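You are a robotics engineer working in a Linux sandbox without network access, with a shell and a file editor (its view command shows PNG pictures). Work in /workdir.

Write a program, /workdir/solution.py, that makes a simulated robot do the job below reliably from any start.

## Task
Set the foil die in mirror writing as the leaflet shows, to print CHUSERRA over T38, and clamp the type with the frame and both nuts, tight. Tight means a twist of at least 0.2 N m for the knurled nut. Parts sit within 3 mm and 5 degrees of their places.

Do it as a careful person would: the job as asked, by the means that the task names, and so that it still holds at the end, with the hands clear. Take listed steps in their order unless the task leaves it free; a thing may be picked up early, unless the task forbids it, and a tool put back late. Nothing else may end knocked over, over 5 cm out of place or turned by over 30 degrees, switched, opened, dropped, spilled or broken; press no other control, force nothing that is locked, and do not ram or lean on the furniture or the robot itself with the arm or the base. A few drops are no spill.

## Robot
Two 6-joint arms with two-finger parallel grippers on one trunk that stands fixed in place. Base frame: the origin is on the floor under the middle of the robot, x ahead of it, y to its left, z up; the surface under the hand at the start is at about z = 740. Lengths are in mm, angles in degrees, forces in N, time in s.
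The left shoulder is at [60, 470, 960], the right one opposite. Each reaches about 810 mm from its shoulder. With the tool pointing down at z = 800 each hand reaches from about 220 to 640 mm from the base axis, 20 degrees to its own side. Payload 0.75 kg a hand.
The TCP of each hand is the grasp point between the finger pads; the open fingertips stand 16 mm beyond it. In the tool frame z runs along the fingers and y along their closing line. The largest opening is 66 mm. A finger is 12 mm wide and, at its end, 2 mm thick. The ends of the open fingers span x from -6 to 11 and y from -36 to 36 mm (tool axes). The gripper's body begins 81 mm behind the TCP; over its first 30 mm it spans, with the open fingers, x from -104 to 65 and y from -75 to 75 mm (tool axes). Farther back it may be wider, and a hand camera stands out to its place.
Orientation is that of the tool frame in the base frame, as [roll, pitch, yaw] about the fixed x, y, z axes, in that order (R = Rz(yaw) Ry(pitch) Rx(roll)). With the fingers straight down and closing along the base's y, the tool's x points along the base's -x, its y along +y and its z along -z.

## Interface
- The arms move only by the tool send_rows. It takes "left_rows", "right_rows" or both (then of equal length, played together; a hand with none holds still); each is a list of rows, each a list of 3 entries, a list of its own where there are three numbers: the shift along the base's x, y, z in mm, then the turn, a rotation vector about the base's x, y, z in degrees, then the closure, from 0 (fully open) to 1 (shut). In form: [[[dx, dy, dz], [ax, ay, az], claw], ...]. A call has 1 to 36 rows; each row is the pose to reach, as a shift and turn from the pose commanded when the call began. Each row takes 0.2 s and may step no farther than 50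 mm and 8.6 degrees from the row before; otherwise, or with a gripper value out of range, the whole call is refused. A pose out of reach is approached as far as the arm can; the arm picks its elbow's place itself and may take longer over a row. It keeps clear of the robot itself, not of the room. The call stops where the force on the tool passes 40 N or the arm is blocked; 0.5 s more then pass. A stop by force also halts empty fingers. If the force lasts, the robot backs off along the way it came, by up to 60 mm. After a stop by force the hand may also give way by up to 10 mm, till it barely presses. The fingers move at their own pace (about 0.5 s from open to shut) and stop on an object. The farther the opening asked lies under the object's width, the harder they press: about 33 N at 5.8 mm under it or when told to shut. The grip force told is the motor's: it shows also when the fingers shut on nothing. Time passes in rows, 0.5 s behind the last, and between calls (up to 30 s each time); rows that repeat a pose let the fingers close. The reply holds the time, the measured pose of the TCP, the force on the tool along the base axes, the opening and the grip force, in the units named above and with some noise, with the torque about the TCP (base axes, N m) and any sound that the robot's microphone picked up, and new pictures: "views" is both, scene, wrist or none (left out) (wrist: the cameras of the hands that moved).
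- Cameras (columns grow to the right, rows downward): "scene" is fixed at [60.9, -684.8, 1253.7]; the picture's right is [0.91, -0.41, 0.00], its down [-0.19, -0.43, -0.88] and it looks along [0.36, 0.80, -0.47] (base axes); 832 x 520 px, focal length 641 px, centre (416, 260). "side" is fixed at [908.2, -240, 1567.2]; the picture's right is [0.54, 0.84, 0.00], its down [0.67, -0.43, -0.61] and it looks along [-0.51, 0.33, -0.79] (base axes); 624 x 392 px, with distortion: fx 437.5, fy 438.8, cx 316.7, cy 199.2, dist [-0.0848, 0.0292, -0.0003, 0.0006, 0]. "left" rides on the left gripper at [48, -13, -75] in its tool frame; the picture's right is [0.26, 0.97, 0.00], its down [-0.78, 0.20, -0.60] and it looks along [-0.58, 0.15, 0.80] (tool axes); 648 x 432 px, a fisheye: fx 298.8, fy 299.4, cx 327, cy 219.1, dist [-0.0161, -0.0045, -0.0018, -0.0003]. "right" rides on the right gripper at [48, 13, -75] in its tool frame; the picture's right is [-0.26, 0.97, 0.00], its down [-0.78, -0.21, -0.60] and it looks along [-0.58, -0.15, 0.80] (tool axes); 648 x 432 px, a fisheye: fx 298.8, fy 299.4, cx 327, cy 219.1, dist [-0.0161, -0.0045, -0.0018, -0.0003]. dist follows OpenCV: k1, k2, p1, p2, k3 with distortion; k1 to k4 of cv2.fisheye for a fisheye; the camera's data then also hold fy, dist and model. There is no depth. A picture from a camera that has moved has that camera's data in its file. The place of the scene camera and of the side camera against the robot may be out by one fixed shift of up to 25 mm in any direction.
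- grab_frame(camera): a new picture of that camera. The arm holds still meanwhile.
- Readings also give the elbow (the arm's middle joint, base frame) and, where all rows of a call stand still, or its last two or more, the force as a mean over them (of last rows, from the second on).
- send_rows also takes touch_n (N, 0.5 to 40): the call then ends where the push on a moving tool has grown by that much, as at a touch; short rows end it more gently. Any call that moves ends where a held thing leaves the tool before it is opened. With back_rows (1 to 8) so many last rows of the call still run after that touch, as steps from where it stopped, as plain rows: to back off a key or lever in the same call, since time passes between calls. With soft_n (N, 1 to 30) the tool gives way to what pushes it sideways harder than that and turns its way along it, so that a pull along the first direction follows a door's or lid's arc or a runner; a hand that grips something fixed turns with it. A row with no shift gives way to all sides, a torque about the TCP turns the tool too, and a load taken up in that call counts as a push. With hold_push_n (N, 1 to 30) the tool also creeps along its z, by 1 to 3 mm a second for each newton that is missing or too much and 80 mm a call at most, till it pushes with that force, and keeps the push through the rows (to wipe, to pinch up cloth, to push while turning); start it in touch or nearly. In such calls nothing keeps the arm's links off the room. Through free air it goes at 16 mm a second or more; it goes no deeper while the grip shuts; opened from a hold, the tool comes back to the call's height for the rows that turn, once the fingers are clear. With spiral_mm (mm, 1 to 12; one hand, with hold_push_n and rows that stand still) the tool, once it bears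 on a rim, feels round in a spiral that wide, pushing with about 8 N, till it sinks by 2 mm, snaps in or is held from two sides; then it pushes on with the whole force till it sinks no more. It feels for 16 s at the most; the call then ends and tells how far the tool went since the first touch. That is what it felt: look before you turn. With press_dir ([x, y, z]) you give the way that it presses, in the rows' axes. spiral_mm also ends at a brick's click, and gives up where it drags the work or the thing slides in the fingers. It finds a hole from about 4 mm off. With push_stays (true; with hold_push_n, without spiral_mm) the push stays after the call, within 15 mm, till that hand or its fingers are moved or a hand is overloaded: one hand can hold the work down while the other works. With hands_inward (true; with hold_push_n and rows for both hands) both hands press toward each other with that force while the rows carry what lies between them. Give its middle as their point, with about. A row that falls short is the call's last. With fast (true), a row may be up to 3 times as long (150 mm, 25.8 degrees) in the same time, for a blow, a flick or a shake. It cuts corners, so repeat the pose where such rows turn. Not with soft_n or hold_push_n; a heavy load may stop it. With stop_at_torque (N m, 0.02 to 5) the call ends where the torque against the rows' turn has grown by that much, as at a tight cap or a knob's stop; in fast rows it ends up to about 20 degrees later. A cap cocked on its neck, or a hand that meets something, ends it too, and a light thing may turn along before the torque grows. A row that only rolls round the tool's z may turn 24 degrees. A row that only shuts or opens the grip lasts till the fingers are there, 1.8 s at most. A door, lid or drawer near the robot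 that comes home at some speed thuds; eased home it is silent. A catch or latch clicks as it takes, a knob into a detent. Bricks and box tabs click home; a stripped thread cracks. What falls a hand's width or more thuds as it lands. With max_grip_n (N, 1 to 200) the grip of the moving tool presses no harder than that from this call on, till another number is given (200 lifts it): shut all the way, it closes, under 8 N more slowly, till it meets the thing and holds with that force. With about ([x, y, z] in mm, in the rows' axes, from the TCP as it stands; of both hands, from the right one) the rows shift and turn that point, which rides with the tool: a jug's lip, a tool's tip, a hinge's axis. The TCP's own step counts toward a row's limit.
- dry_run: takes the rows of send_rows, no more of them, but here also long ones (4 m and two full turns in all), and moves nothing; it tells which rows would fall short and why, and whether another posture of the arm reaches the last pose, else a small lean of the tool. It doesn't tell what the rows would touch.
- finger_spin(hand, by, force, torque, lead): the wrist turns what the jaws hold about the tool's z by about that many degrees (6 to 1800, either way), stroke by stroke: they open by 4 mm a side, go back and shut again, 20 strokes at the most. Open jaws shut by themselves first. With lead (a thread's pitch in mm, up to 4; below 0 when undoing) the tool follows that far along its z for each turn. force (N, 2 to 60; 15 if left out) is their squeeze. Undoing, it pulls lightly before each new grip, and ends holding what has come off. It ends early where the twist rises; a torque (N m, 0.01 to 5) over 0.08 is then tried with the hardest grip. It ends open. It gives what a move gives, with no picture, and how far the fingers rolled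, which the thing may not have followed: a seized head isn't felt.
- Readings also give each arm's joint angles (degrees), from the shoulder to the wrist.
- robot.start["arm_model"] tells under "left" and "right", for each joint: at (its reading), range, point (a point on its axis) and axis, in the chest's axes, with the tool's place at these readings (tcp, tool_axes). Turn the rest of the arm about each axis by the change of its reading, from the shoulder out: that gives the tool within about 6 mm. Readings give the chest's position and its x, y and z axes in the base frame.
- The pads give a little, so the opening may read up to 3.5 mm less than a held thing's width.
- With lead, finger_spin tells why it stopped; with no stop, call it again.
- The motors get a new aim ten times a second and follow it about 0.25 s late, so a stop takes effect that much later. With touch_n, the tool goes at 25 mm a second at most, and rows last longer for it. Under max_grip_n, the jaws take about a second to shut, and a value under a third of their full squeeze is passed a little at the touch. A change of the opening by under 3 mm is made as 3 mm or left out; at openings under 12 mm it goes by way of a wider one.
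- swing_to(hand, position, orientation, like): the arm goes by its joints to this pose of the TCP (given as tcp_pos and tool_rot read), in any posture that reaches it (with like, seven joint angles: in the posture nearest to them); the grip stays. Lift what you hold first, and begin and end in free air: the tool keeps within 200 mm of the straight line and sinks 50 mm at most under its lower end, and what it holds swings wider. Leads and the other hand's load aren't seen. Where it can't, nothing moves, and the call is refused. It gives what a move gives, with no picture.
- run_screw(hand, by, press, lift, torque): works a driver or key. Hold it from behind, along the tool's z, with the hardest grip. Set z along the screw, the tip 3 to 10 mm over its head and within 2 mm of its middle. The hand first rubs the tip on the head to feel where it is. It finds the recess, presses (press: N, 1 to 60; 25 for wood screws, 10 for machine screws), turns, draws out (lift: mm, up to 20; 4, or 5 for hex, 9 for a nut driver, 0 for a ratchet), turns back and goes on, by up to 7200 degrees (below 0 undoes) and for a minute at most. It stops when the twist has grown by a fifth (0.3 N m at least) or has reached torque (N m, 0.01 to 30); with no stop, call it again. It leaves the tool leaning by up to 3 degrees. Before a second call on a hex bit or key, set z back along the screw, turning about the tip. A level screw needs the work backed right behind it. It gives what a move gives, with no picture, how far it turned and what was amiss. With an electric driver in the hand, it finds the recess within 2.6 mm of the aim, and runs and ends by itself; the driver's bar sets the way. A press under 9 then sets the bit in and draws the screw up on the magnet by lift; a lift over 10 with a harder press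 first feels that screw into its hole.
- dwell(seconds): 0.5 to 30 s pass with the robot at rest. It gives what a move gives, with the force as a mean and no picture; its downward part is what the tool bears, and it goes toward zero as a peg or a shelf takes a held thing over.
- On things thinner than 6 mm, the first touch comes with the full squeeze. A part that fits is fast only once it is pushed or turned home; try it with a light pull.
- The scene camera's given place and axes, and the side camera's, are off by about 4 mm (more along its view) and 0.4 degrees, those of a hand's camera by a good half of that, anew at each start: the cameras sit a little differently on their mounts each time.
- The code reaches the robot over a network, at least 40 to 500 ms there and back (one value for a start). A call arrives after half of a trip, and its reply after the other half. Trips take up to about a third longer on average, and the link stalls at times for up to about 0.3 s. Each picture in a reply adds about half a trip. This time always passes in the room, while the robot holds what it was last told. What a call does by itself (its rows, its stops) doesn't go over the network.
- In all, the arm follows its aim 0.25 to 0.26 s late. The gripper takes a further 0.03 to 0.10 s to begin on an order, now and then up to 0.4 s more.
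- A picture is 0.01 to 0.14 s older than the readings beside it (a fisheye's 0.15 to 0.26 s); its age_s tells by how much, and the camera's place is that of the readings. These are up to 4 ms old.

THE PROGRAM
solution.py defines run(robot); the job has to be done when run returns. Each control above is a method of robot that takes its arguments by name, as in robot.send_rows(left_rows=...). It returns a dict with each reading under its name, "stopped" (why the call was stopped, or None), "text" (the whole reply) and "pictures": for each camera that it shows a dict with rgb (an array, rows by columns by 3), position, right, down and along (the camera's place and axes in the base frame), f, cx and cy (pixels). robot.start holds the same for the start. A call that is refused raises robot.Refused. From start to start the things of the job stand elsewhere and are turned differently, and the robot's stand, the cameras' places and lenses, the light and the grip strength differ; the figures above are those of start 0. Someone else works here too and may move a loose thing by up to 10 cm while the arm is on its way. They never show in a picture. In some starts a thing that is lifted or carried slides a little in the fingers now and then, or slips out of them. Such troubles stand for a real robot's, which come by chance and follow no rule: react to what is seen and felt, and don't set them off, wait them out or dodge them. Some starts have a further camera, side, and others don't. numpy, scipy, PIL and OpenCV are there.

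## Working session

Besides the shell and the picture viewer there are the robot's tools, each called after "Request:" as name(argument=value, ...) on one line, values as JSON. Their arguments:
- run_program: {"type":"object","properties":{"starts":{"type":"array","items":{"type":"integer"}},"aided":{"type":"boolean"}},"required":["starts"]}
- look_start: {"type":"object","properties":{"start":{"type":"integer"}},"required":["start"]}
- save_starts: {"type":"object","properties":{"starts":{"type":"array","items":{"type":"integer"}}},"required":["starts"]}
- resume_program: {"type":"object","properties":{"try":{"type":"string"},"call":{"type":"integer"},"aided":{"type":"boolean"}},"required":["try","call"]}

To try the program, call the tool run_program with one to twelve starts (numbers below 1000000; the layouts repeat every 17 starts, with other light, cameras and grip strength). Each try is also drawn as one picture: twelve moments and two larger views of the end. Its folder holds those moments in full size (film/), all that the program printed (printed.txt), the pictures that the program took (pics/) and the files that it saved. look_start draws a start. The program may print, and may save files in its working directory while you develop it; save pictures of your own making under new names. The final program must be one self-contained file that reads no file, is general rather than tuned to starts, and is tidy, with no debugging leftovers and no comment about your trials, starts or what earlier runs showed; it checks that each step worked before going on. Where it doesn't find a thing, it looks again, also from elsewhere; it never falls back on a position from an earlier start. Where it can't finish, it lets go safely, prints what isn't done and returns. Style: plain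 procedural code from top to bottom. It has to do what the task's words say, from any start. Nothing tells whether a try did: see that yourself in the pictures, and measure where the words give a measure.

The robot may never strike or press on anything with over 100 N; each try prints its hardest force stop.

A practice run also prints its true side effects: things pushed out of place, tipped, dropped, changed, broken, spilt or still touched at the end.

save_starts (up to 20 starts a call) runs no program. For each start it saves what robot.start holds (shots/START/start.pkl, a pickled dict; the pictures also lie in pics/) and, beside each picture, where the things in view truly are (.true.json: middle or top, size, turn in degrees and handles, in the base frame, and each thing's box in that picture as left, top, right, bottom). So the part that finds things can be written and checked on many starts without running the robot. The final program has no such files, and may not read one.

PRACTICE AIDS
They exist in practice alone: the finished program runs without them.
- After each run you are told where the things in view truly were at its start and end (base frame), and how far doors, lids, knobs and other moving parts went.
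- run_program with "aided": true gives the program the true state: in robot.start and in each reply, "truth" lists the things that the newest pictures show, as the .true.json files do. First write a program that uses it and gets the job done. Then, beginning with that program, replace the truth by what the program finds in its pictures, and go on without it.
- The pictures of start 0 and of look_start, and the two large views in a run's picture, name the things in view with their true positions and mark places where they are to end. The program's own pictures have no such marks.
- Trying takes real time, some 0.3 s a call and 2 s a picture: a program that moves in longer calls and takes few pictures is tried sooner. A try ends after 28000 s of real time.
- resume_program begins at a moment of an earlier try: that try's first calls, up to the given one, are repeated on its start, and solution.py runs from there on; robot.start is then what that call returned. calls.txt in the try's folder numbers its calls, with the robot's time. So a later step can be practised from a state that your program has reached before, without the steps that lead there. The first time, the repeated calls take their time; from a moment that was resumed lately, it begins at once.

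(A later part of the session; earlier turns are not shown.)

```bash
cd /workdir; ls; wc -l p/*.py
```

```text
armfit.py
both.sh
build.sh
cams13.pkl
cams13_1.0.pkl
cams13_2.2.pkl
d2.py
dev.py
dims.py
e1.py
exp
mont.py
p
p_old3
p_old5
p_old6
p_old7
pics
plot.py
res.sh
runs
shots
solution.py
src
start0
sub.py
t.py
t1.py
tbod.py
tcal.py
tcam.py
tfin.py
tfin2.py
tfind.py
tgl.py
tgl2.py
tins.py
tlag.py
tmem.py
tmod.py
tmod2.py
tr.sh
tsurv.py
tsv.py
tt.sh
v
    34 p/00_head.py
    77 p/10_geometry.py
    65 p/20_arm.py
   122 p/30_motion.py
   110 p/40_camera.py
   138 p/45_shapes.py
    89 p/50_edges.py
   271 p/55_find.py
   128 p/60_calibrate.py
   124 p/62_room.py
   122 p/65_plan.py
   118 p/70_look.py
   160 p/75_handle.py
   117 p/80_holder.py
   134 p/82_seat.py
   144 p/84_clamp.py
   118 p/90_job.py
  2071 total
```

```bash
cd /workdir; cat p/00_head.py p/10_geometry.py p/20_arm.py p/30_motion.py
```

```text
"""Sets CHUSERRA over T38 in the type holder, then clamps the type with the frame and both nuts.

Lengths are in mm and angles in degrees. A pose is a 4 x 4 matrix in the base frame; most helpers also take stacks of them.
"""
from contextlib import suppress
from itertools import chain

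import cv2
import numpy as np
from scipy.optimize import least_squares
from scipy.spatial.transform import Rotation

TABLE = 740.0
MAT = TABLE + 8


class Record:
    """Holds named values."""

    def __init__(self, **values):
        vars(self).update(values)


class Mishap(Exception):
    """Raised when a step did not work and has to be tried anew."""


class Unfinished(Exception):
    """Raised when the job cannot be taken any further."""


S = Record()  # what the robot knows during one run


# ---------------------------------------------------------------- geometry

X, Y, Z = 0, 1, 2


def turn(axis, angle):
    angle = np.radians(angle)
    pose = np.tile(np.eye(4), np.shape(angle) + (1, 1))
    a, b = (axis + 1) % 3, (axis + 2) % 3
    pose[..., a, a] = pose[..., b, b] = np.cos(angle)
    pose[..., b, a] = np.sin(angle)
    pose[..., a, b] = -np.sin(angle)
    return pose


def shift(x, y, z):
    place = np.stack(np.broadcast_arrays(x, y, z), -1)
    pose = np.tile(np.eye(4), place.shape[:-1] + (1, 1))
    pose[..., :3, 3] = place
    return pose


def placed(pose, place):
    """The same orientation at another place."""
    pose = pose + 0 * shift(*np.moveaxis(place, -1, 0))
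    pose[..., :3, 3] = place
    return pose


def nudged(pose, step):
    """Turns a pose about its origin by the rotation vector step[:3] and shifts it by step[3:]."""
    moved = pose.copy()
    moved[:3, :3] = cv2.Rodrigues(np.radians(step[:3]))[0] @ pose[:3, :3]
    moved[:3, 3] += step[3:]
    return moved


def difference(pose, origin):
    """The step that nudges origin to pose."""
    spin = Rotation.from_matrix(pose[..., :3, :3] @ np.swapaxes(origin[..., :3, :3], -1, -2))
    return np.concatenate([spin.as_rotvec(degrees=True), pose[..., :3, 3] - origin[..., :3, 3]], -1)


def apply(pose, points):
    return points @ np.swapaxes(pose[..., :3, :3], -1, -2) + pose[..., None, :3, 3]


def norm(vectors):
    return np.linalg.norm(vectors, axis=-1)


def unit(vectors):
    return vectors / np.maximum(norm(vectors), 1e-9)[..., None]


def heading(pose):
    return np.degrees(np.arctan2(pose[..., 1, 0], pose[..., 0, 0]))


def lean(pose):
    return np.degrees(np.arccos(np.clip(pose[..., 2, 2], -1, 1)))


def grid(*axes):
    """All combinations of the given values, as one flat array for each axis."""
    return [values.ravel() for values in np.meshgrid(*axes, indexing="ij")]


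def best_of(entries, default=None):
    """The entry whose first item is the highest."""
    return max(entries, key=lambda entry: entry[0], default=default)


inverse = np.linalg.inv
DOWN = turn(Y, 180)


# ---------------------------------------------------------------- arm kinematics

UPPER_ARM = np.array([59.55, 0, 300])
FOREARM = 300.0
HAND = 199.75


def forward(arm, q):
    q = np.moveaxis(q, -1, 0)
    return (shift(*arm.shoulder) @ turn(Z, -arm.side * q[0]) @ turn(Y, q[1]) @ shift(*UPPER_ARM)
            @ turn(Y, q[2] - 90) @ shift(FOREARM, 0, 0) @ turn(X, -arm.side * q[3]) @ turn(Y, q[4])
            @ turn(X, -arm.side * q[5]) @ shift(HAND, 0, 0) @ turn(Y, 90))


def wrist(arm, tool):
    """The wrist centre as seen from the shoulder."""
    return tool[..., :3, 3] - HAND * tool[..., :3, 2] - arm.shoulder


def backward(arm, tool):
    centre, upper = wrist(arm, tool), norm(UPPER_ARM)
    span = np.minimum(norm(centre), upper + FOREARM - 1e-6)
    bend = np.arctan2(UPPER_ARM[0], UPPER_ARM[2])
    waist = np.degrees(np.arctan2(centre[..., 1], centre[..., 0]))
    shoulder = np.degrees(np.arctan2(norm(centre[..., :2]), centre[..., 2]) - bend
                          - np.arccos(np.clip((upper**2 + span**2 - FOREARM**2) / (2 * upper * span), -1, 1)))
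    elbow = 180 + np.degrees(bend - np.arccos((upper**2 + FOREARM**2 - span**2) / (2 * upper * FOREARM)))
    rest = turn(Y, 90 - shoulder - elbow) @ turn(Z, -waist) @ tool @ turn(Y, -90)
    roll = np.degrees(np.arctan2(rest[..., 1, 0], -rest[..., 2, 0]))
    pitch = np.degrees(np.arccos(np.clip(rest[..., 0, 0], -1, 1)))
    spin = np.degrees(np.arctan2(rest[..., 0, 1], rest[..., 0, 2]))
    return np.stack([-arm.side * waist, shoulder, elbow, -arm.side * roll, pitch, -arm.side * spin], -1)


def leverage(arm, q):
    """How far out the wrist is, from -1 (folded) to 1 (stretched); the joints sag in step with it."""
    out = (UPPER_ARM[0] * np.cos(np.radians(q[..., 1])) + UPPER_ARM[2] * np.sin(np.radians(q[..., 1]))
           + FOREARM * np.sin(np.radians(q[..., 1] + q[..., 2])))
    return out / 150 - 3


def true_pose(arm, q):
    """Where the tool really is at these readings: the joints and the shoulder's place are off by the arm's errors."""
    return shift(*arm.error[6:]) @ forward(arm, q + arm.error[:6])


def joints_for(arm, tool):
    """The joint readings at which the tool truly has this pose."""
    return backward(arm, shift(*-arm.error[6:]) @ tool) - arm.error[:6]


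def read_joints(arm):
    pose = shift(*S.reply[arm.name + "_tcp_pos"])
    pose[:3, :3] = Rotation.from_euler("xyz", S.reply[arm.name + "_tool_rot"], degrees=True).as_matrix()
    return backward(arm, pose)


def tool_pose(arm):
    return true_pose(arm, read_joints(arm))


def opening(arm):
    return S.reply[arm.name + "_grip_width"]


# ---------------------------------------------------------------- motion

WIDEST = 66.0
REACH = 578.0  # from the shoulder to the wrist
UP = np.array([0, 0, 1.0])


def lag(arm, q):
    """How far the soft joints rest from their aim when they arrive in their present directions."""
    out = leverage(arm, q)
    sag = np.array([0, 1.19 + 0.54 * out, 0.44 + 0.1 * out, 0, -0.07, 0])
    friction = np.array([0.15, 1.08 + 0.24 * out, 0.43, 0.17, 0.26, 0.15])
    return sag + arm.bias.mean(0) + arm.direction * ((arm.bias[1] - arm.bias[0]) / 2 - friction)


def restart(arm):
    """Takes the arm's present pose as the one that it was sent to."""
    arm.aim = arm.farthest = read_joints(arm)
    arm.goal = tool_pose(arm)


def play(arm, aims, **options):
    """Sends joint aims as rows, in as many calls as the limits ask for."""
    rows, haste = [arm.aim], 3 if options.get("fast") else 1
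    for aim in aims:
        step = difference(forward(arm, aim), forward(arm, rows[-1]))
        parts = int(max(norm(step[:3]) / 7.8, norm(step[3:]) / 44, np.abs(aim - rows[-1]).max() / 12) / haste) + 1
        rows += list(np.linspace(rows[-1], aim, parts + 1)[1:])
    rows = np.array(rows[1:])
    while len(rows):
        steps = difference(forward(arm, rows[:36]), forward(arm, arm.aim))
        count = int(np.cumprod(norm(steps[:, :3]) < 165).sum())
        message = [[step[3:].tolist(), step[:3].tolist(), arm.closure] for step in steps[:count]]
        S.reply = S.robot.send_rows(**{arm.name + "_rows": message}, **(options if count == len(rows) else {}))
        arm.aim, rows = rows[count - 1], rows[count:]
        if S.reply["stopped"] or "out of reach" in S.reply["text"]:
            restart(arm)
            arm.astray = True
            raise Mishap(S.reply["stopped"] or "a pose is out of reach")


def follow(arm, path, **options):
    """Leads the joints along a path, aiming ahead of them by their lag."""
    aims = []
    for q in path:
        arm.direction = np.where(np.abs(q - arm.farthest) > 0.15, np.sign(q - arm.farthest), arm.direction)
        arm.farthest = np.where((q - arm.farthest) * arm.direction > 0, q, arm.farthest)
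        aims.append(q - lag(arm, q))
    arm.goal = true_pose(arm, path[-1])
    play(arm, aims + aims[-1:], **options)


def eased(share):
    share = np.clip(share, 0, 1)
    return share**2 * (3 - 2 * share)


def line(arm, start, end, pace):
    """Joint path of a straight move between two tool poses, at pace mm a row and slow at both ends."""
    step = difference(end, start)
    count = int(max(norm(step[3:]) / pace, norm(step[:3]) / min(pace, 5))) + 3
    return joints_for(arm, np.array([nudged(start, step * share) for share in eased(np.arange(1, count + 1) / count)]))


def move(arm, *poses, pace=4, **options):
    """Goes straight from one tool pose to the next."""
    follow(arm, np.concatenate([line(arm, start, end, pace) for start, end in zip((arm.goal,) + poses, poses)]), **options)


def sweep(arm, start, end):
    """Joint path between two tool poses that turns the wrist the way its joints allow and keeps the height between theirs."""
    first, last = joints_for(arm, start), joints_for(arm, end)
    count = int(max(norm(end[:3, 3] - start[:3, 3]) / 28, np.abs(last - first).max() / 6)) + 2
    share = np.arange(1, count + 1)[:, None] / count
    share = (share + eased(share)) / 2
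    poses = true_pose(arm, first + (last - first) * share)
    poses[:, 2, 3] = start[2, 3] + (end[2, 3] - start[2, 3]) * share[:, 0]
    return joints_for(arm, within_reach(arm, poses, REACH + 10))


def within_reach(arm, poses, reach):
    """Tool poses drawn towards the shoulder, where they lie too far from it."""
    x, y, z = np.moveaxis(wrist(arm, poses) - arm.error[6:], -1, 0)
    share = np.minimum(np.sqrt(reach**2 - z**2) / np.hypot(x, y) - 1, 0)
    return shift(x * share, y * share, 0) @ poses


def land(arm, pose, tolerance, way=-UP, loop=0.7, **options):
    """Brings the tool to rest at a pose. The joints stick when they start from rest, so each try comes in anew along
    the given way, with a loop of some degrees for the joints that would hardly turn, and is corrected by the last miss.
    """
    q = joints_for(arm, pose)
    back = joints_for(arm, shift(*-10 * way) @ pose) - q
    aside = np.where(np.abs(back) > 0.1, np.sign(back), -arm.direction) * np.maximum(loop - np.abs(back), 0)
    share = np.arange(1, 11)[:, None] / 10
    arrival = q + back * (1 - eased((share - 0.2) / 0.8)) + aside * (1 - eased(share * 2))
    for _ in range(6):
        follow(arm, np.r_[line(arm, arm.goal, true_pose(arm, q + back + aside), 8), arrival], **options)
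        arm.bias[(arm.direction > 0).astype(int), np.arange(6)] += np.clip(0.6 * (read_joints(arm) - q), -0.4, 0.4)
        if norm(tool_pose(arm)[:3, 3] - pose[:3, 3]) < tolerance:
            break


def anchor(arm, pose):
    """Swings the motors' aim to a pose in free air, so that it is exactly known again."""
    q = joints_for(arm, pose)
    aim = forward(arm, q)
    angles = Rotation.from_matrix(aim[:3, :3]).as_euler("xyz", degrees=True)
    S.reply = S.robot.swing_to(hand=arm.name, position=aim[:3, 3].tolist(), orientation=angles.tolist(), like=np.insert(q, 2, 0).tolist())
    restart(arm)
    arm.aim, arm.astray = q, False


def set_jaws(arm, width):
    """Opens or shuts the fingers. Tells the opening that they then have."""
    closure = float(np.clip(1 - width / WIDEST, 0, 1))
    if closure != arm.closure:
        arm.closure = closure
        play(arm, [arm.aim] * 2)
    return opening(arm)
```

```bash
cd /workdir; cat p/62_room.py p/65_plan.py p/70_look.py
```

```text
# ---------------------------------------------------------------- keeping clear of things

CELL = 1.5
# Room left for the brush, the sandals and the leaflet behind the mat: middle, yaw, half length and width, height.
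BEHIND_MAT = [(179, -48, -82, 75, 24, 42), (189, -308, -87, 128, 45, 78), (330, -330, 0, 90, 170, 80), (400, 30, 0, 142, 200, 250)]
ROBOT_MOUNT = [(190, -700, 700, 852), (175, 350, 590, 1000), (175, -590, -350, 1000)]  # front edge, sides, top
FINGER_POINTS = np.array([(x, y, z) for z in (16.4, 13, 9, 4, -2, -10) for y in (1.8 - 0.1 * z, 9.7 - 0.41 * z)
                          for x in np.linspace(0.355 * z - 7.7, 9.8 - 0.2 * z, 3 if z > 5 else 4)])
KNUCKLE_POINTS = np.array([(x, 9.7 - 0.41 * z, z) for z in (-20, -34, -50) for x in (0.355 * z - 7.7, 0, 9.8 - 0.3 * z)])
BODY_POINTS = np.array([(x, y, z) for x, across, z in ((65, 22, -78), (45, 30, -72), (22, 75, -81), (-22, 75, -81), (-50, 22, -81),
                                                       (-75, 22, -83), (-104, 22, -90), (-90, 22, -125), (50, 30, -130),
                                                       (-30, 30, -165), (30, 30, -165), (-30, 30, -215), (30, 30, -215))
                        for y in np.linspace(-across, across, across // 9 + 1)])


def corners(thing):
    """The eight corners of each box of a thing."""
    return apply(thing.pose, thing.shape.boxes[:, np.stack(grid([0, 1], [0, 1], [0, 1]), 1), [0, 1, 2]])


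def cells(points):
    return (points[..., :2] + [0, 750]) / CELL


def mapped(chart, points):
    column, row = np.moveaxis(np.rint(cells(points)).astype(int), -1, 0)
    return chart[np.clip(row, 0, len(chart) - 1), np.clip(column, 0, chart.shape[1] - 1)]


def chart_heights(solids):
    heights = np.full((1000, 660), TABLE, np.float32)
    for solid in sorted(solids, key=lambda solid: solid[:, 2].max()):
        cv2.fillConvexPoly(heights, cv2.convexHull(np.int32(cells(solid) * 8)), solid[:, 2].max(), shift=3)
    return heights


def fixed_solids():
    """The tops of the robot's mount and of the things behind the mat."""
    return [rectangle(*size)[:, 0] for size in ROBOT_MOUNT] + [
        apply(S.mat.pose @ shift(x, y, TABLE - MAT) @ turn(Z, yaw), rectangle(length, -width, width, height)[:, 0])
        for x, y, yaw, length, width, height in BEHIND_MAT]


def room_without(*things):
    """Charts of the heights of all other things, widened by three margins, and of the distance from them on the mat."""
    solids = [solid for thing in [S.mat] + S.things if thing not in things for solid in corners(thing)]
    heights = chart_heights(solids + fixed_solids())
    tight, roomy, wide = (cv2.dilate(heights, cv2.getStructuringElement(cv2.MORPH_ELLIPSE, (size, size))) for size in (3, 7, 15))
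    free = (np.abs(heights - MAT) < 1) & (chart_heights(S.reserved) == TABLE)
    return Record(tight=tight, roomy=roomy, wide=wide, gap=cv2.distanceTransform(np.uint8(free), cv2.DIST_L2, 5) * CELL)


def headroom(chart, tools, points):
    """How far the lowest of some points of the hand stays above what is under it."""
    points = apply(tools, points)
    return (points[..., 2] - mapped(chart, points)).min(-1)


def spread(points, widths):
    """Points of a finger on both fingers, for jaws of any array of openings."""
    both = np.concatenate([points, points * [1, -1, 1]])
    return both + np.sign(both * [0, 1, 0]) * np.asarray(widths)[..., None, None] / 2


def effort(arm, tools, widths, room):
    """How awkward tool poses are for an arm; infinite where it cannot get there or the hand would hit something."""
    tilt, span = 180 - lean(tools), norm(wrist(arm, tools) - arm.error[6:])
    cost = np.where((tilt < 56) & (span < REACH), (tilt / 30) ** 2 + (np.maximum(span - 550, 0) / 30) ** 2, np.inf)
    which = np.isfinite(cost)
    _, shoulder, elbow, roll, pitch, spin = np.abs(joints_for(arm, tools[which]).T)
    usable = (shoulder < 66) & (elbow < 160) & (roll < 100) & (pitch > 20) & (pitch < 116) & (spin < 163)
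    cost[which] += np.where(usable, (spin / 170) ** 4 + np.maximum(35 - pitch, 0) / 15, np.inf)
    which = np.isfinite(cost)
    tools, widths = tools[which], np.broadcast_to(widths, cost.shape)[which]
    fingers, knuckles = spread(FINGER_POINTS, widths), spread(KNUCKLE_POINTS, widths)
    tight, roomy, wide = np.inf, headroom(room.roomy, tools, fingers), np.inf
    for way_in in (tools, tools @ shift(0, 0, -18)):
        tight = np.minimum(tight, headroom(room.tight, way_in, fingers))
        wide = np.min(np.broadcast_arrays(wide, headroom(room.wide, way_in, BODY_POINTS), headroom(room.roomy, way_in, knuckles)), 0)
    cost[which] += np.where((tight > 0.7) & (wide > 5), np.clip(2.5 - tight, 0, 2) / 2 + (roomy < 0.7) + np.maximum(15 - wide, 0) / 10, np.inf)
    return cost


def clearance(arm, tools, room):
    """How far the hand and its load stay above everything."""
    points = [spread(FINGER_POINTS, opening(arm)), spread(KNUCKLE_POINTS, opening(arm)), BODY_POINTS]
    if arm.load:
        points.append(apply(arm.hold, arm.load.shape.points[::5]))
    return headroom(room.wide, tools, np.concatenate(points))


def raised(arm, pose, height):
    return within_reach(arm, shift(0, 0, max(height - pose[2, 3], 0)) @ pose, REACH + 8)


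def travel(arm, pose, **options):
    """Goes up, across at the lowest height that is clear, and down to a tool pose. The other arm first makes way."""
    for other in S.arms:
        if other is not arm:
            park(other)
    if arm.astray:
        anchor(arm, arm.goal)
    room = room_without(arm.load)
    for height in MAT + np.array([85, 110, 140, 180]):
        start, end = raised(arm, arm.goal, height), raised(arm, pose, height)
        across = sweep(arm, start, end)
        if clearance(arm, true_pose(arm, across), room).min() > 14:
            break
    up = [line(arm, arm.goal, start, 12)] if arm.goal[2, 3] < height - 1 else []
    down = [line(arm, end, pose, 12)] if pose[2, 3] < height - 1 else []
    arm.parked = False
    follow(arm, np.concatenate(up + [across] + down), **options)


def parking_pose(arm):
    return shift(330, 450 * arm.side, 950) @ DOWN


def park(arm):
    if not arm.parked:
        travel(arm, parking_pose(arm))
        arm.parked = True


# ---------------------------------------------------------------- choosing grips and places

PAD = np.array([2.3, 0, 14])  # where the finger pads touch, in the tool frame
PLAY = 10.0  # how much wider than a thing the jaws open
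REGRIP = 3.0  # the cost of setting a thing down on its way
# Ways to come at a grip when room or reach is short: spun or canted against the faces, or with less play; and their costs.
MAKESHIFTS = ([(0, 0, PLAY, 0), (0, 0, 6, 1.5)] + [(spin, 0, PLAY + 2, abs(spin) / 8) for spin in (-22, -11, 11, 22)]
              + [(0, cant, PLAY + 2, 2.5) for cant in (-15, 15)])
UPRIGHT = np.eye(4)[None]
ROCKING = np.r_[UPRIGHT, turn(X, np.array([-22, -11, 11, 22])), turn(Y, np.array([-7, 7]))]  # a type let go so comes upright
LYING = np.r_[turn(Y, np.array([-90, 90])), turn(X, np.array([-102.5, 102.5]))]


def grips_on(thing):
    """All ways to hold a thing: the tool's poses in the thing's frame, the widths gripped and the costs.

    An upright type is held off its middle, so that the fingers keep clear of its neighbour in the row.
    """
    if thing.kind == "type":
        ways = [(0, (0, 19) if lying(thing) else (-2, 20.5), 16, 0, 100), (90, (0, 15), WIDTHS.get(thing.glyph, 14), 0, 140)]
        ways += [] if standing(thing) else [(0, (0, 4.5), 24, 100, 150)]
    elif thing.kind == "nut":
        ways = [(yaw, (0, 5), NUT_WIDTH, 0, 90 if lying(thing) else 50) for yaw in range(0, 180, 30)]
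    else:
        ways = [(0, (0, 4.2), width, 0, 40) for width in (60, 18.4)]
    grips = [(shift(x, 0, z) @ turn(Z, yaw + end) @ DOWN @ turn(Y, tilt) @ shift(*-PAD - [0, 0, back]), width, back / 4)
             for yaw, (x, z), width, least, most in ways for end in (0, 180)
             for tilt in range(-most, most + 1, 10) if abs(tilt) >= least for back in (0, 2)]
    return [np.array(column) for column in zip(*grips)]


def askew(tools, spin, cant):
    """Tool poses turned about the pads: spun about the upright, then canted about the tool's x."""
    pads = tools @ shift(*PAD)
    return placed(turn(Z, spin) @ pads, pads[..., :3, 3]) @ turn(X, cant) @ shift(*-PAD)


def efforts(tools, widths, room):
    """The effort of tool poses for the left arm and, behind those along the last axis, for the right arm."""
    return np.concatenate([effort(arm, tools, np.minimum(widths, WIDEST), room) for arm in S.arms], -1)


def place_efforts(places, grips, widths, room):
    """The effort of setting a thing down at each of some places, with each arm and grip."""
    return np.concatenate([efforts(some[:, None] @ grips, widths + PLAY, room) for some in np.array_split(places, len(places) // 50 + 1)])


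def easiest(costs, choices):
    """The arm and the choice with the lowest of some efforts."""
    arm, index = divmod(costs.argmin(), len(choices))
    return S.arms[arm], choices[index]


def free_places(thing, postures, step, room):
    """Poses of a thing on free parts of the mat, and their costs."""
    x, y, yaw = grid(np.arange(-96, 97, step), np.arange(-288, 289, step), np.arange(0, 360, 30))
    postures = shift(0, 0, -apply(postures, thing.shape.points)[..., 2].min(1)) @ postures
    poses = ((S.mat.pose @ shift(x, y, 0) @ turn(Z, yaw))[:, None] @ postures).reshape(-1, 4, 4)
    gap = mapped(room.gap, apply(poses, thing.shape.points[::7])).min(1)
    cost = np.maximum(25 - gap, 0) / 12 + norm(poses[:, :3, 3] - place(thing)) / 500 + lean(poses) % 90 / 12
    return poses[gap > 9], cost[gap > 9]


def standing(thing):
    return lean(thing.pose) < 8


def lying(thing):
    return lean(thing.pose) > 45


def seat_efforts(seat, grips, widths, room):
    """The effort of putting a part into its seat with each arm and grip. The hand had better not lean over a neighbour."""
    cost = efforts(S.holder.pose @ seat.ways[:, :, None] @ grips, widths + PLAY, room).mean(1).min(0)
    leaning = seat.shyness * np.maximum(-grips[:, 0, 2] - 0.1, 0)
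    return cost + np.tile(np.where((widths == seat.width) & (lean(grips) > 179 - seat.tilt), leaning, np.inf), 2)


def plan_move(thing, seat, without=()):
    """The next move on the easiest way of a thing into its seat or, with no seat, to a free place, upright; or None."""
    room, seat = room_without(thing, *without), None if lying(thing) else seat
    grips, widths, extra = grips_on(thing)
    picks = np.array([efforts(askew(thing.pose @ grips, spin, cant), widths + play, room) + np.tile(extra + cost * (widths / 16) ** 2, 2)
                      for spin, cant, play, cost in MAKESHIFTS])
    pick, extra = picks.min(0), np.tile(extra, 2)
    if np.isinf(pick.min()):
        return None
    if seat:
        places, left = np.zeros((0, 4, 4)), np.zeros(0)
        finish = seat_efforts(seat, grips, widths, room)
    else:
        places, left = free_places(thing, ROCKING, 48, room) if lying(thing) else free_places(thing, UPRIGHT, 24, room)
        finish = np.min(place_efforts(places, grips, widths, room) + left[:, None], 0, initial=np.inf)
    to_go = finish
    if (pick + finish).min() > REGRIP + 2:
        stops, costs = free_places(thing, LYING, 48, room) if lying(thing) else free_places(thing, UPRIGHT, 24, room)
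        holding = place_efforts(stops, grips, widths, room)
        for _ in range(2):
            onward = costs + REGRIP + (holding + extra + to_go).min(1)
            to_go = np.minimum(finish, np.min(holding + onward[:, None], 0, initial=np.inf))
        places, left = np.r_[places, stops], np.r_[left, onward]
    best = (pick + to_go).argmin()
    if np.isinf(pick + to_go)[best]:
        return None
    spin, cant, play, _ = MAKESHIFTS[picks[:, best].argmin()]
    arm, index = easiest(pick + to_go, range(len(grips)))
    twist = inverse(thing.pose @ grips[index]) @ askew(thing.pose @ grips[index], spin, cant)
    return Record(arm=arm, grip=grips[index], twist=twist, width=widths[index], jaws=min(widths[index] + play, WIDEST),
                  seat=seat if finish[best] <= to_go[best] else None, places=places, left=left)


def best_place(arm, plan):
    """Of the planned places, the one that suits the way in which the thing now lies in the fingers."""
    room = room_without(arm.load)
    crowded = mapped(room.gap, apply(plan.places, arm.load.shape.points[::7])).min(1) < 9
    for grip in (inverse(arm.hold), plan.grip):
        cost = effort(arm, plan.places @ grip, min(plan.width + PLAY, WIDEST), room) + plan.left + np.where(crowded, np.inf, 0)
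        if np.isfinite(cost).any():
            return plan.places[cost.argmin()]
    return None


# ---------------------------------------------------------------- looking around

# Tool poses for the survey, in the mat's frame and for the left arm: place, yaw, tilt.
SURVEY = [(-70, 270, 200, 0, 0), (-30, 260, 130, 0, 30), (-20, 130, 135, -20, -25), (30, 200, 130, 45, 30), (30, 260, 130, 45, 30),
          (-30, 200, 130, 90, 30), (-30, 80, 130, 90, 30), (30, 20, 130, 90, 30), (30, 140, 130, -135, 30),
          (-30, 260, 130, -135, 30), (30, 260, 130, -90, 30), (0, 290, 135, -90, 10)]


def look(arm, pose, margin=3):
    travel(arm, pose, views="wrist")
    return new_view(arm, margin)


def survey(margin=3):
    """Views of the whole mat and the table round it, first with the left arm, then with the right."""
    views = []
    for arm in S.arms:
        set_jaws(arm, WIDEST)
        for x, y, z, yaw, tilt in SURVEY:
            pose = within_reach(arm, S.mat.pose @ shift(x, y * arm.side, z) @ turn(Z, yaw * arm.side) @ DOWN @ turn(Y, tilt), 565)
            if np.isfinite(effort(arm, pose[None], WIDEST, room_without())[0]):
                with suppress(Mishap):
                    views.append(look(arm, pose, margin))
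    return views


def get_bearings():
    """Finds the mat, and from it the errors of the arms and cameras. Gives the views of the survey."""
    views = []
    for arm in S.arms:
        arm.mount = inverse(tool_pose(arm)) @ given_pose(S.reply["pictures"][arm.name])
        views.append(new_view(arm, 10))
    for arm in S.arms:
        anchor(arm, parking_pose(arm))
    for arm in S.arms:
        follow(arm, sweep(arm, arm.goal, shift(380, 200 * arm.side, 1000) @ DOWN @ turn(Y, 10)), views="wrist")
        views.append(new_view(arm, 10))
        follow(arm, sweep(arm, arm.goal, parking_pose(arm)))
    S.mat = Record(kind="mat", shape=MAT_SHAPE, pose=find_mat_roughly(views))
    views = sorted(views + survey(10), key=lambda view: -view.arm.side)
    for arm in S.arms:
        park(arm)
        fit_mount(arm, [view for view in views if view.arm is arm])
    for view, pose in zip(views, cameras(views)):
        view.pose = pose
        view.clear = clear_of_fingers(view, 4)
    calibrate_roughly(views)
    calibrate(views)
    for arm in S.arms:
        arm.goal = tool_pose(arm)
    return views


def close_views(spot, count):
    """Takes views of a spot one by one, from near by and from different sides, by the arm that gets there best."""
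    yaw, tilt, back = grid(np.arange(0, 360, 20), [-35, -20, 0, 15, 30], [75, 115])
    poses = shift(*spot) @ turn(Z, yaw) @ DOWN @ turn(Y, tilt) @ shift(-12, 0, -back)
    costs = efforts(poses, WIDEST, room_without()).reshape(2, -1) + ((tilt - 20) / 25) ** 2 + (back - 75) / 15
    arm, cost = S.arms[costs.min(1).argmin()], costs[costs.min(1).argmin()]
    eyes = (poses @ arm.mount)[:, :3, 3]
    for _ in range(count if np.isfinite(cost).any() else 0):
        best = cost.argmin()
        yield look(arm, poses[best])
        cost = cost + 12 * np.exp(-(norm(eyes - eyes[best]) / 60) ** 2)


def forget(*things):
    S.things = [thing for thing in S.things if thing not in things]


def around(spot, distance):
    return lambda other: norm((other - spot)[:2]) < distance


def locate(plate, views):
    """Finds the holder or the frame in some views or, failing that, in a new survey. The frame may lie on the studs."""
    heights = [MAT] if plate is S.holder or S.holder not in S.things else [MAT, MAT + STUD_TOP + 1]
    forget(plate)
    for _ in range(3):
        if views and any(find_plate(views, plate, height) for height in heights):
            S.things.append(plate)
            return
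        views = survey()
    raise Unfinished("the " + plate.kind + " was not found")


def examine(spot):
    """Finds out anew, from close views, which types and nuts there are at a spot. Tells whether there are any."""
    views = list(close_views(spot, 3))
    forget(*[body for body in loose("type", "nut") if around(spot, 20)(place(body))])
    found = find_bodies(views, around(spot, 35))
    for body in found:
        body.examined = True
    return bool(found)


def clear_up(views, wanted=lambda spot: True):
    """Finds the types and nuts in some views, then takes a close look at all that stays doubtful. Tells if there were any."""
    count = len(S.things)
    doubtful = [place(body) for body in find_bodies(views, wanted) if not standing(body) or body.kind == "type" and not body.glyph]
    for spot in filter(wanted, brass_spots(views)):
        if not explained(spot, views_of(views, spot, 4)) and not any(map(around(spot, 30), doubtful)):
            doubtful.append(spot)
    for spot in sorted(doubtful, key=lambda spot: spot[1])[:10]:
        examine(spot)
    return len(S.things) > count


def search(spot):
    """Looks over the table from near by, beginning round a spot, until a type or nut turns up that was not known."""
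    x, y = grid([-120, 0, 120], np.arange(-360, 361, 120))
    places = apply(S.mat.pose, np.c_[x, y, np.full(len(x), 10)])
    for centre in [spot, *sorted(places, key=lambda other: norm(other - spot))]:
        if clear_up(list(close_views(centre + 40 * UP, 2)), around(centre, 130)):
            return True
    return False
```

```bash
cd /workdir; cat p/75_handle.py p/80_holder.py
```

```text
# ---------------------------------------------------------------- taking things up and setting them down

def overlook(arm, tool):
    """A pose back from a tool pose, from which the camera sees its place and in which the hand is clear."""
    pose = tool @ shift(-8, 0, -45)
    return raised(arm, pose, pose[2, 3] + max(8 - clearance(arm, pose, room_without(arm.load)), 0))


def still_there(thing, view):
    """Brings a thing's pose up to date from a close view. Tells whether the view shows it."""
    if thing.kind == "frame":
        spread = LEVEL if lean(thing.pose) < 3 else FREE
        return refit(thing, [view], spread, (9, 6, 4, 3, 2, 2)) > 0.5
    if thing.glyph and not lying(thing):
        score, _, glyph, pose = match_face(thing, view, WIDTHS)
        if score < 0.7 or glyph != thing.glyph:
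            return False
        thing.pose = pose
        settle(thing, [view])
        return True
    if thing.kind == "nut":
        refit(thing, [view], FREE if thing.tipped else LEVEL, (10, 7, 5))
    settle(thing, [view])
    mark_solids(view)
    return brass_covered([view], thing.kind, thing.pose[None])[1][0] > 0.4


def find_again(thing):
    """Looks for a thing that is not where it was thought to be."""
    spot = place(thing)
    if thing.kind in ("holder", "frame"):
        locate(thing, list(close_views(spot + 70 * UP, 3)))
    else:
        forget(thing)
        if not examine(spot):
            search(np.r_[spot[:2], MAT + 10])


def close_on(arm, tool, width):
    """Comes in along the fingers to a tool pose and shuts them. Tells whether they meet something of about that width."""
    land(arm, tool @ shift(0, 0, -20), 0.9, tool[:3, 2])
    move(arm, tool, pace=3)
    return abs(set_jaws(arm, 0) + 0.9 - width) < 2.8


def pull(arm, step, tolerance):
    """Slides what the fingers hold by a level step, making up for the give of the joints. Tells how far it went."""
    start = tool_pose(arm)[:3, 3]
    for _ in range(3):
        missing = (start + step - tool_pose(arm)[:3, 3]) * [1, 1, 0]
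        if norm(missing) > tolerance:
            move(arm, shift(*missing) @ arm.goal)
    move(arm, tool_pose(arm))
    return (tool_pose(arm)[:3, 3] - start) * [1, 1, 0]


def pick(thing, plan):
    """Takes a thing up as planned. Tells whether it did; if not, it has learnt something that calls for a new plan."""
    arm, expected = plan.arm, thing.pose
    set_jaws(arm, plan.jaws)
    view = look(arm, overlook(arm, thing.pose @ plan.grip @ plan.twist))
    if not still_there(thing, view):
        find_again(thing)
        return False
    change = difference(thing.pose, expected)
    if norm(change[:3]) > 10 or norm(change[3:]) > 5 or clear_up([view], around(place(thing), 45)) or thing not in S.things:
        return False
    tool = thing.pose @ plan.grip @ plan.twist
    if not close_on(arm, tool, plan.width):
        let_go(arm, plan.jaws)
        find_again(thing)
        return False
    x, _, z = (inverse(tool_pose(arm)) @ tool)[:3, 3]
    arm.load, arm.hold, arm.width = thing, shift(x, 0, z) @ inverse(plan.grip), opening(arm)
    move(arm, shift(0, 0, 30) @ arm.goal)
    return True


def holding(arm):
    return arm.load is not None and abs(opening(arm) - arm.width) < 3


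def see_load(arm, view):
    """Finds how the load lies in the fingers, where it may have slid or swung."""
    thing, tool = arm.load, tool_pose(arm)
    if not holding(arm):
        raise Mishap("the load is lost")
    poses = [tool @ shift(*PAD + [x, 0, z]) @ turn(Y, swing) @ shift(*-PAD) @ arm.hold
             for x, z, swing in [(0, 0, 0), (3, 0, 0), (-3, 0, 0), (0, -3, 0), (0, 3, 0), (0, 6, 0), (0, 0, 12), (0, 0, -12)]]
    refit_from(poses, thing, [view], [1, 5, 1, 2, 0.4, 2], (7, 5, 3, 2, 2), 0.03, axes=tool, pivot=apply(tool, PAD[None])[0])
    arm.hold = inverse(tool) @ thing.pose


def let_go(arm, jaws):
    """Opens the fingers and draws them back. Gives a view of what they have left."""
    set_jaws(arm, jaws)
    arm.load, tool = None, tool_pose(arm)
    move(arm, tool @ shift(0, 0, -22), overlook(arm, tool), pace=5, views="wrist")
    return new_view(arm)


def put_down(arm, plan):
    """Sets the load down on a free place of the mat."""
    thing = arm.load
    for _ in range(4):
        target = best_place(arm, plan)
        if target is None:
            raise Unfinished("no free place to set a part down")
        view = look(arm, overlook(arm, target @ inverse(arm.hold)))
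        see_load(arm, view)
        view.clear &= ~painted(view, corners(thing), 8)
        if not find_bodies([view], around(target[:3, 3], 110 if thing.kind == "frame" else 35)):
            break
    tool = target @ inverse(arm.hold)
    move(arm, shift(0, 0, 10) @ tool, pace=5)
    move(arm, shift(0, 0, -3) @ tool, pace=2)
    thing.pose, thing.tipped = placed(target, (tool_pose(arm) @ arm.hold)[:3, 3]), False
    thing.pose = levelled(thing.pose, MAT) if lean(target) < 45 else rested(thing.pose[None], thing.shape.points)[0]
    view = let_go(arm, min(arm.width + PLAY + 2, WIDEST))
    if thing.kind == "type" and standing(thing):
        read_face(thing, [view])
    if not still_there(thing, view) or thing.kind == "type" and standing(thing) and not thing.glyph:
        find_again(thing)


def set_aside(arm):
    """Sets down whatever the hand holds, upright if it can."""
    if holding(arm):
        postures = np.r_[UPRIGHT, LYING] if arm.load.kind == "type" else UPRIGHT
        places, left = free_places(arm.load, postures, 24, room_without(arm.load))
        put_down(arm, Record(places=places, left=left + lean(places) / 10, grip=inverse(arm.hold), width=arm.width))


def lower_load(arm):
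    """Lowers whatever the hand holds onto what lies under it, and lets go."""
    if holding(arm):
        gap = headroom(room_without(arm.load).tight, tool_pose(arm) @ arm.hold, arm.load.shape.points)
        move(arm, shift(0, 0, -gap) @ tool_pose(arm))
        let_go(arm, min(arm.width + PLAY, WIDEST))


def recover():
    """After a mishap: lifts the hands clear, sets down what they still hold, and looks for what they have lost and for the holder."""
    for arm in S.arms:
        thing = arm.load
        if thing and not holding(arm):
            thing.pose, arm.load = tool_pose(arm) @ arm.hold, None
        if arm.astray or thing:
            if not arm.load:
                set_jaws(arm, min(opening(arm) + PLAY, WIDEST))
            move(arm, raised(arm, arm.goal, max(MAT + 85, arm.goal[2, 3] + 10)))
            anchor(arm, arm.goal)
        if arm.load:
            set_aside(arm)
        elif thing:
            thing.pose[2, 3] = MAT
            find_again(thing)
    find_again(S.holder)


# ---------------------------------------------------------------- the holder

STUDS = np.array([(STUD_X, 0, 31), (-STUD_X, 0, 31)])
SPARES = ("6", "B", "O")


def movable():
    return [thing for thing in loose("type", "nut", "frame") if thing.glyph not in SPARES]


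def see_holder(view, spot, twist=4):
    """Finds the holder's pose as this arm has to reckon with it near a spot, about which it may have turned."""
    set_pose(S.holder, levelled(S.holder.pose, MAT))
    known = S.holder.pose
    poses = [known, slid(S.holder, view, spot, twist)]
    if refit_from(poses, S.holder, [view], [0.2, 0.2, 2, 3, 3, 1.5], (9, 6, 4, 2.5, 2, 2), 0.08, pivot=spot) < 0.5:
        set_pose(S.holder, known)
        raise Mishap("the holder is not where it was")


def stud_reach(poses):
    """How far the nearer arm has to reach to stand upright over the worse of the two studs."""
    wrists = apply(poses, STUDS) + (HAND - PAD[2]) * UP
    return np.min([norm(wrists - arm.shoulder - arm.error[6:]) for arm in S.arms], 0).max(-1)


def way_of_holder(targets):
    """Poses that the holder passes on its way to some targets."""
    step = difference(targets, S.holder.pose)
    return np.stack([shift(*(step[:, 3:] * share).T) @ S.holder.pose @ turn(Z, step[:, 2] * share) for share in (0.25, 0.5, 0.75, 1)], 1)


def gap_to_plate(thing, ways):
    """How near the holder, or the somewhat smaller frame, comes to a thing on each of some ways."""
    points = apply(inverse(ways), apply(thing.pose, thing.shape.points[::9]))
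    return norm(np.maximum(np.abs(points[..., :2]) - HOLDER_SHAPE.points.max(0)[:2], 0)).min((1, 2))


def holder_target():
    """The nearest place on the mat where the arms reach both studs, with the least in the way."""
    x, y, yaw = grid(np.arange(-200, 61, 10), np.arange(-200, 201, 10), np.arange(-30, 31, 10))
    poses = shift(x, y, 0) @ levelled(S.holder.pose, MAT) @ turn(Z, yaw)
    overhang = lambda points: (np.abs(apply(inverse(S.mat.pose) @ poses, points)[..., :2]) - MAT_SIZE / 2).max((1, 2))
    poses = poses[(overhang(STUDS) < -12) & (overhang(np.zeros((1, 3))) < -20) & (stud_reach(poses) < REACH - 16)]
    if not len(poses):
        raise Unfinished("no place where the holder is in reach")
    cost = norm(apply(poses, STUDS) - apply(S.holder.pose, STUDS)).mean(1) + 2 * np.maximum(overhang(HOLDER_SHAPE.boxes.reshape(-1, 3)) + 8, 0)
    for thing in loose("type", "nut", "frame"):
        gap = gap_to_plate(thing, way_of_holder(poses))
        cost += np.maximum(30 - gap, 0) * 20 if thing.glyph in SPARES else 25 * (gap < 16)
    return poses[cost.argmin()]


def drag(end, step):
    """Slides one end of the holder over the mat by its stud, with the fingers closing along the way if they can."""
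    stud = apply(S.holder.pose, STUDS)[end]
    yaw, tilt = grid(np.arange(0, 360, 15), np.arange(-45, 46, 5))
    grips = turn(Z, yaw) @ DOWN @ turn(Y, tilt) @ shift(*-PAD)
    cost = (efforts(shift(*stud) @ grips, 22, room_without()) + efforts(shift(*stud + 1.4 * step) @ grips, 22, room_without(S.holder))
            - np.tile(np.abs(grips[:, :3, 1] @ unit(step)), 2))
    if np.isinf(cost.min()):
        raise Unfinished("the holder's studs are out of reach")
    arm, grip = easiest(cost, grips)
    set_jaws(arm, 22)
    view = look(arm, overlook(arm, shift(*stud) @ grip))
    see_holder(view, stud)
    if not clear_up([view], around(stud + step, 110)):
        if close_on(arm, shift(*apply(S.holder.pose, STUDS)[end]) @ grip, 8.4):
            set_pose(S.holder, shift(*pull(arm, step, 4)) @ S.holder.pose)
        see_holder(let_go(arm, 22), apply(S.holder.pose, STUDS)[end], 20)


def way_is_clear(plate, way):
    """Tells whether a plate can slide through some poses. If not, it moves one thing out of their way."""
    S.reserved = list(apply(way, rectangle(102, -52, 52, HOLDER_TOP)[:, 0]))
    in_the_way = [thing for thing in movable() if thing is not plate and gap_to_plate(thing, way[None])[0] < 16]
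    if in_the_way:
        advance(in_the_way[0], None)
    return not in_the_way


def rake_frame():
    """Draws the frame towards an arm, with the shut fingers in the higher of its windows."""
    yaw, tilt = grid(np.arange(0, 360, 15), np.arange(-40, 41, 5))
    window = lambda: max(apply(S.frame.pose, np.array([(0, ROW_Y, 4), (0, -ROW_Y, 4)])), key=lambda spot: spot[2])
    hooks = turn(Z, yaw) @ DOWN @ turn(Y, tilt) @ shift(0, 0, -FINGER_POINTS[:, 2].max())
    cost = efforts(shift(*window()) @ hooks, 0, room_without(S.frame))
    if np.isinf(cost.min()):
        raise Unfinished("the frame is out of reach")
    arm, hook = easiest(cost, hooks)
    step = 35 * unit((arm.shoulder - window()) * [1, 1, 0])
    if way_is_clear(S.frame, shift(*step)[None] @ S.frame.pose):
        set_jaws(arm, WIDEST)
        if still_there(S.frame, look(arm, overlook(arm, shift(*window()) @ hook))):
            set_jaws(arm, 0)
            land(arm, shift(*window() + 15 * UP) @ hook, 1.2)
            move(arm, shift(*window() - 3 * UP) @ hook, pace=3)
            set_pose(S.frame, shift(*pull(arm, step, 6)) @ S.frame.pose)
            move(arm, shift(0, 0, 40) @ arm.goal)
            set_jaws(arm, WIDEST)
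        find_again(S.frame)


def holder_in_reach():
    """One step of walking the holder, stud by stud, to where the arms reach it; its way is cleared first. Tells if it is there."""
    if stud_reach(S.holder.pose) < REACH - (10 if S.holder.target is not None else 4):
        S.holder.target, S.reserved = None, []
        return True
    if S.holder.target is None:
        S.holder.target = holder_target()
    if way_is_clear(S.holder, way_of_holder(S.holder.target[None])[0]):
        steps = (apply(S.holder.target, STUDS) - apply(S.holder.pose, STUDS)) * [1, 1, 0]
        end = norm(steps).argmax()
        drag(end, unit(steps[end]) * np.clip(norm(steps[end]), 10, 30))
    return False
```

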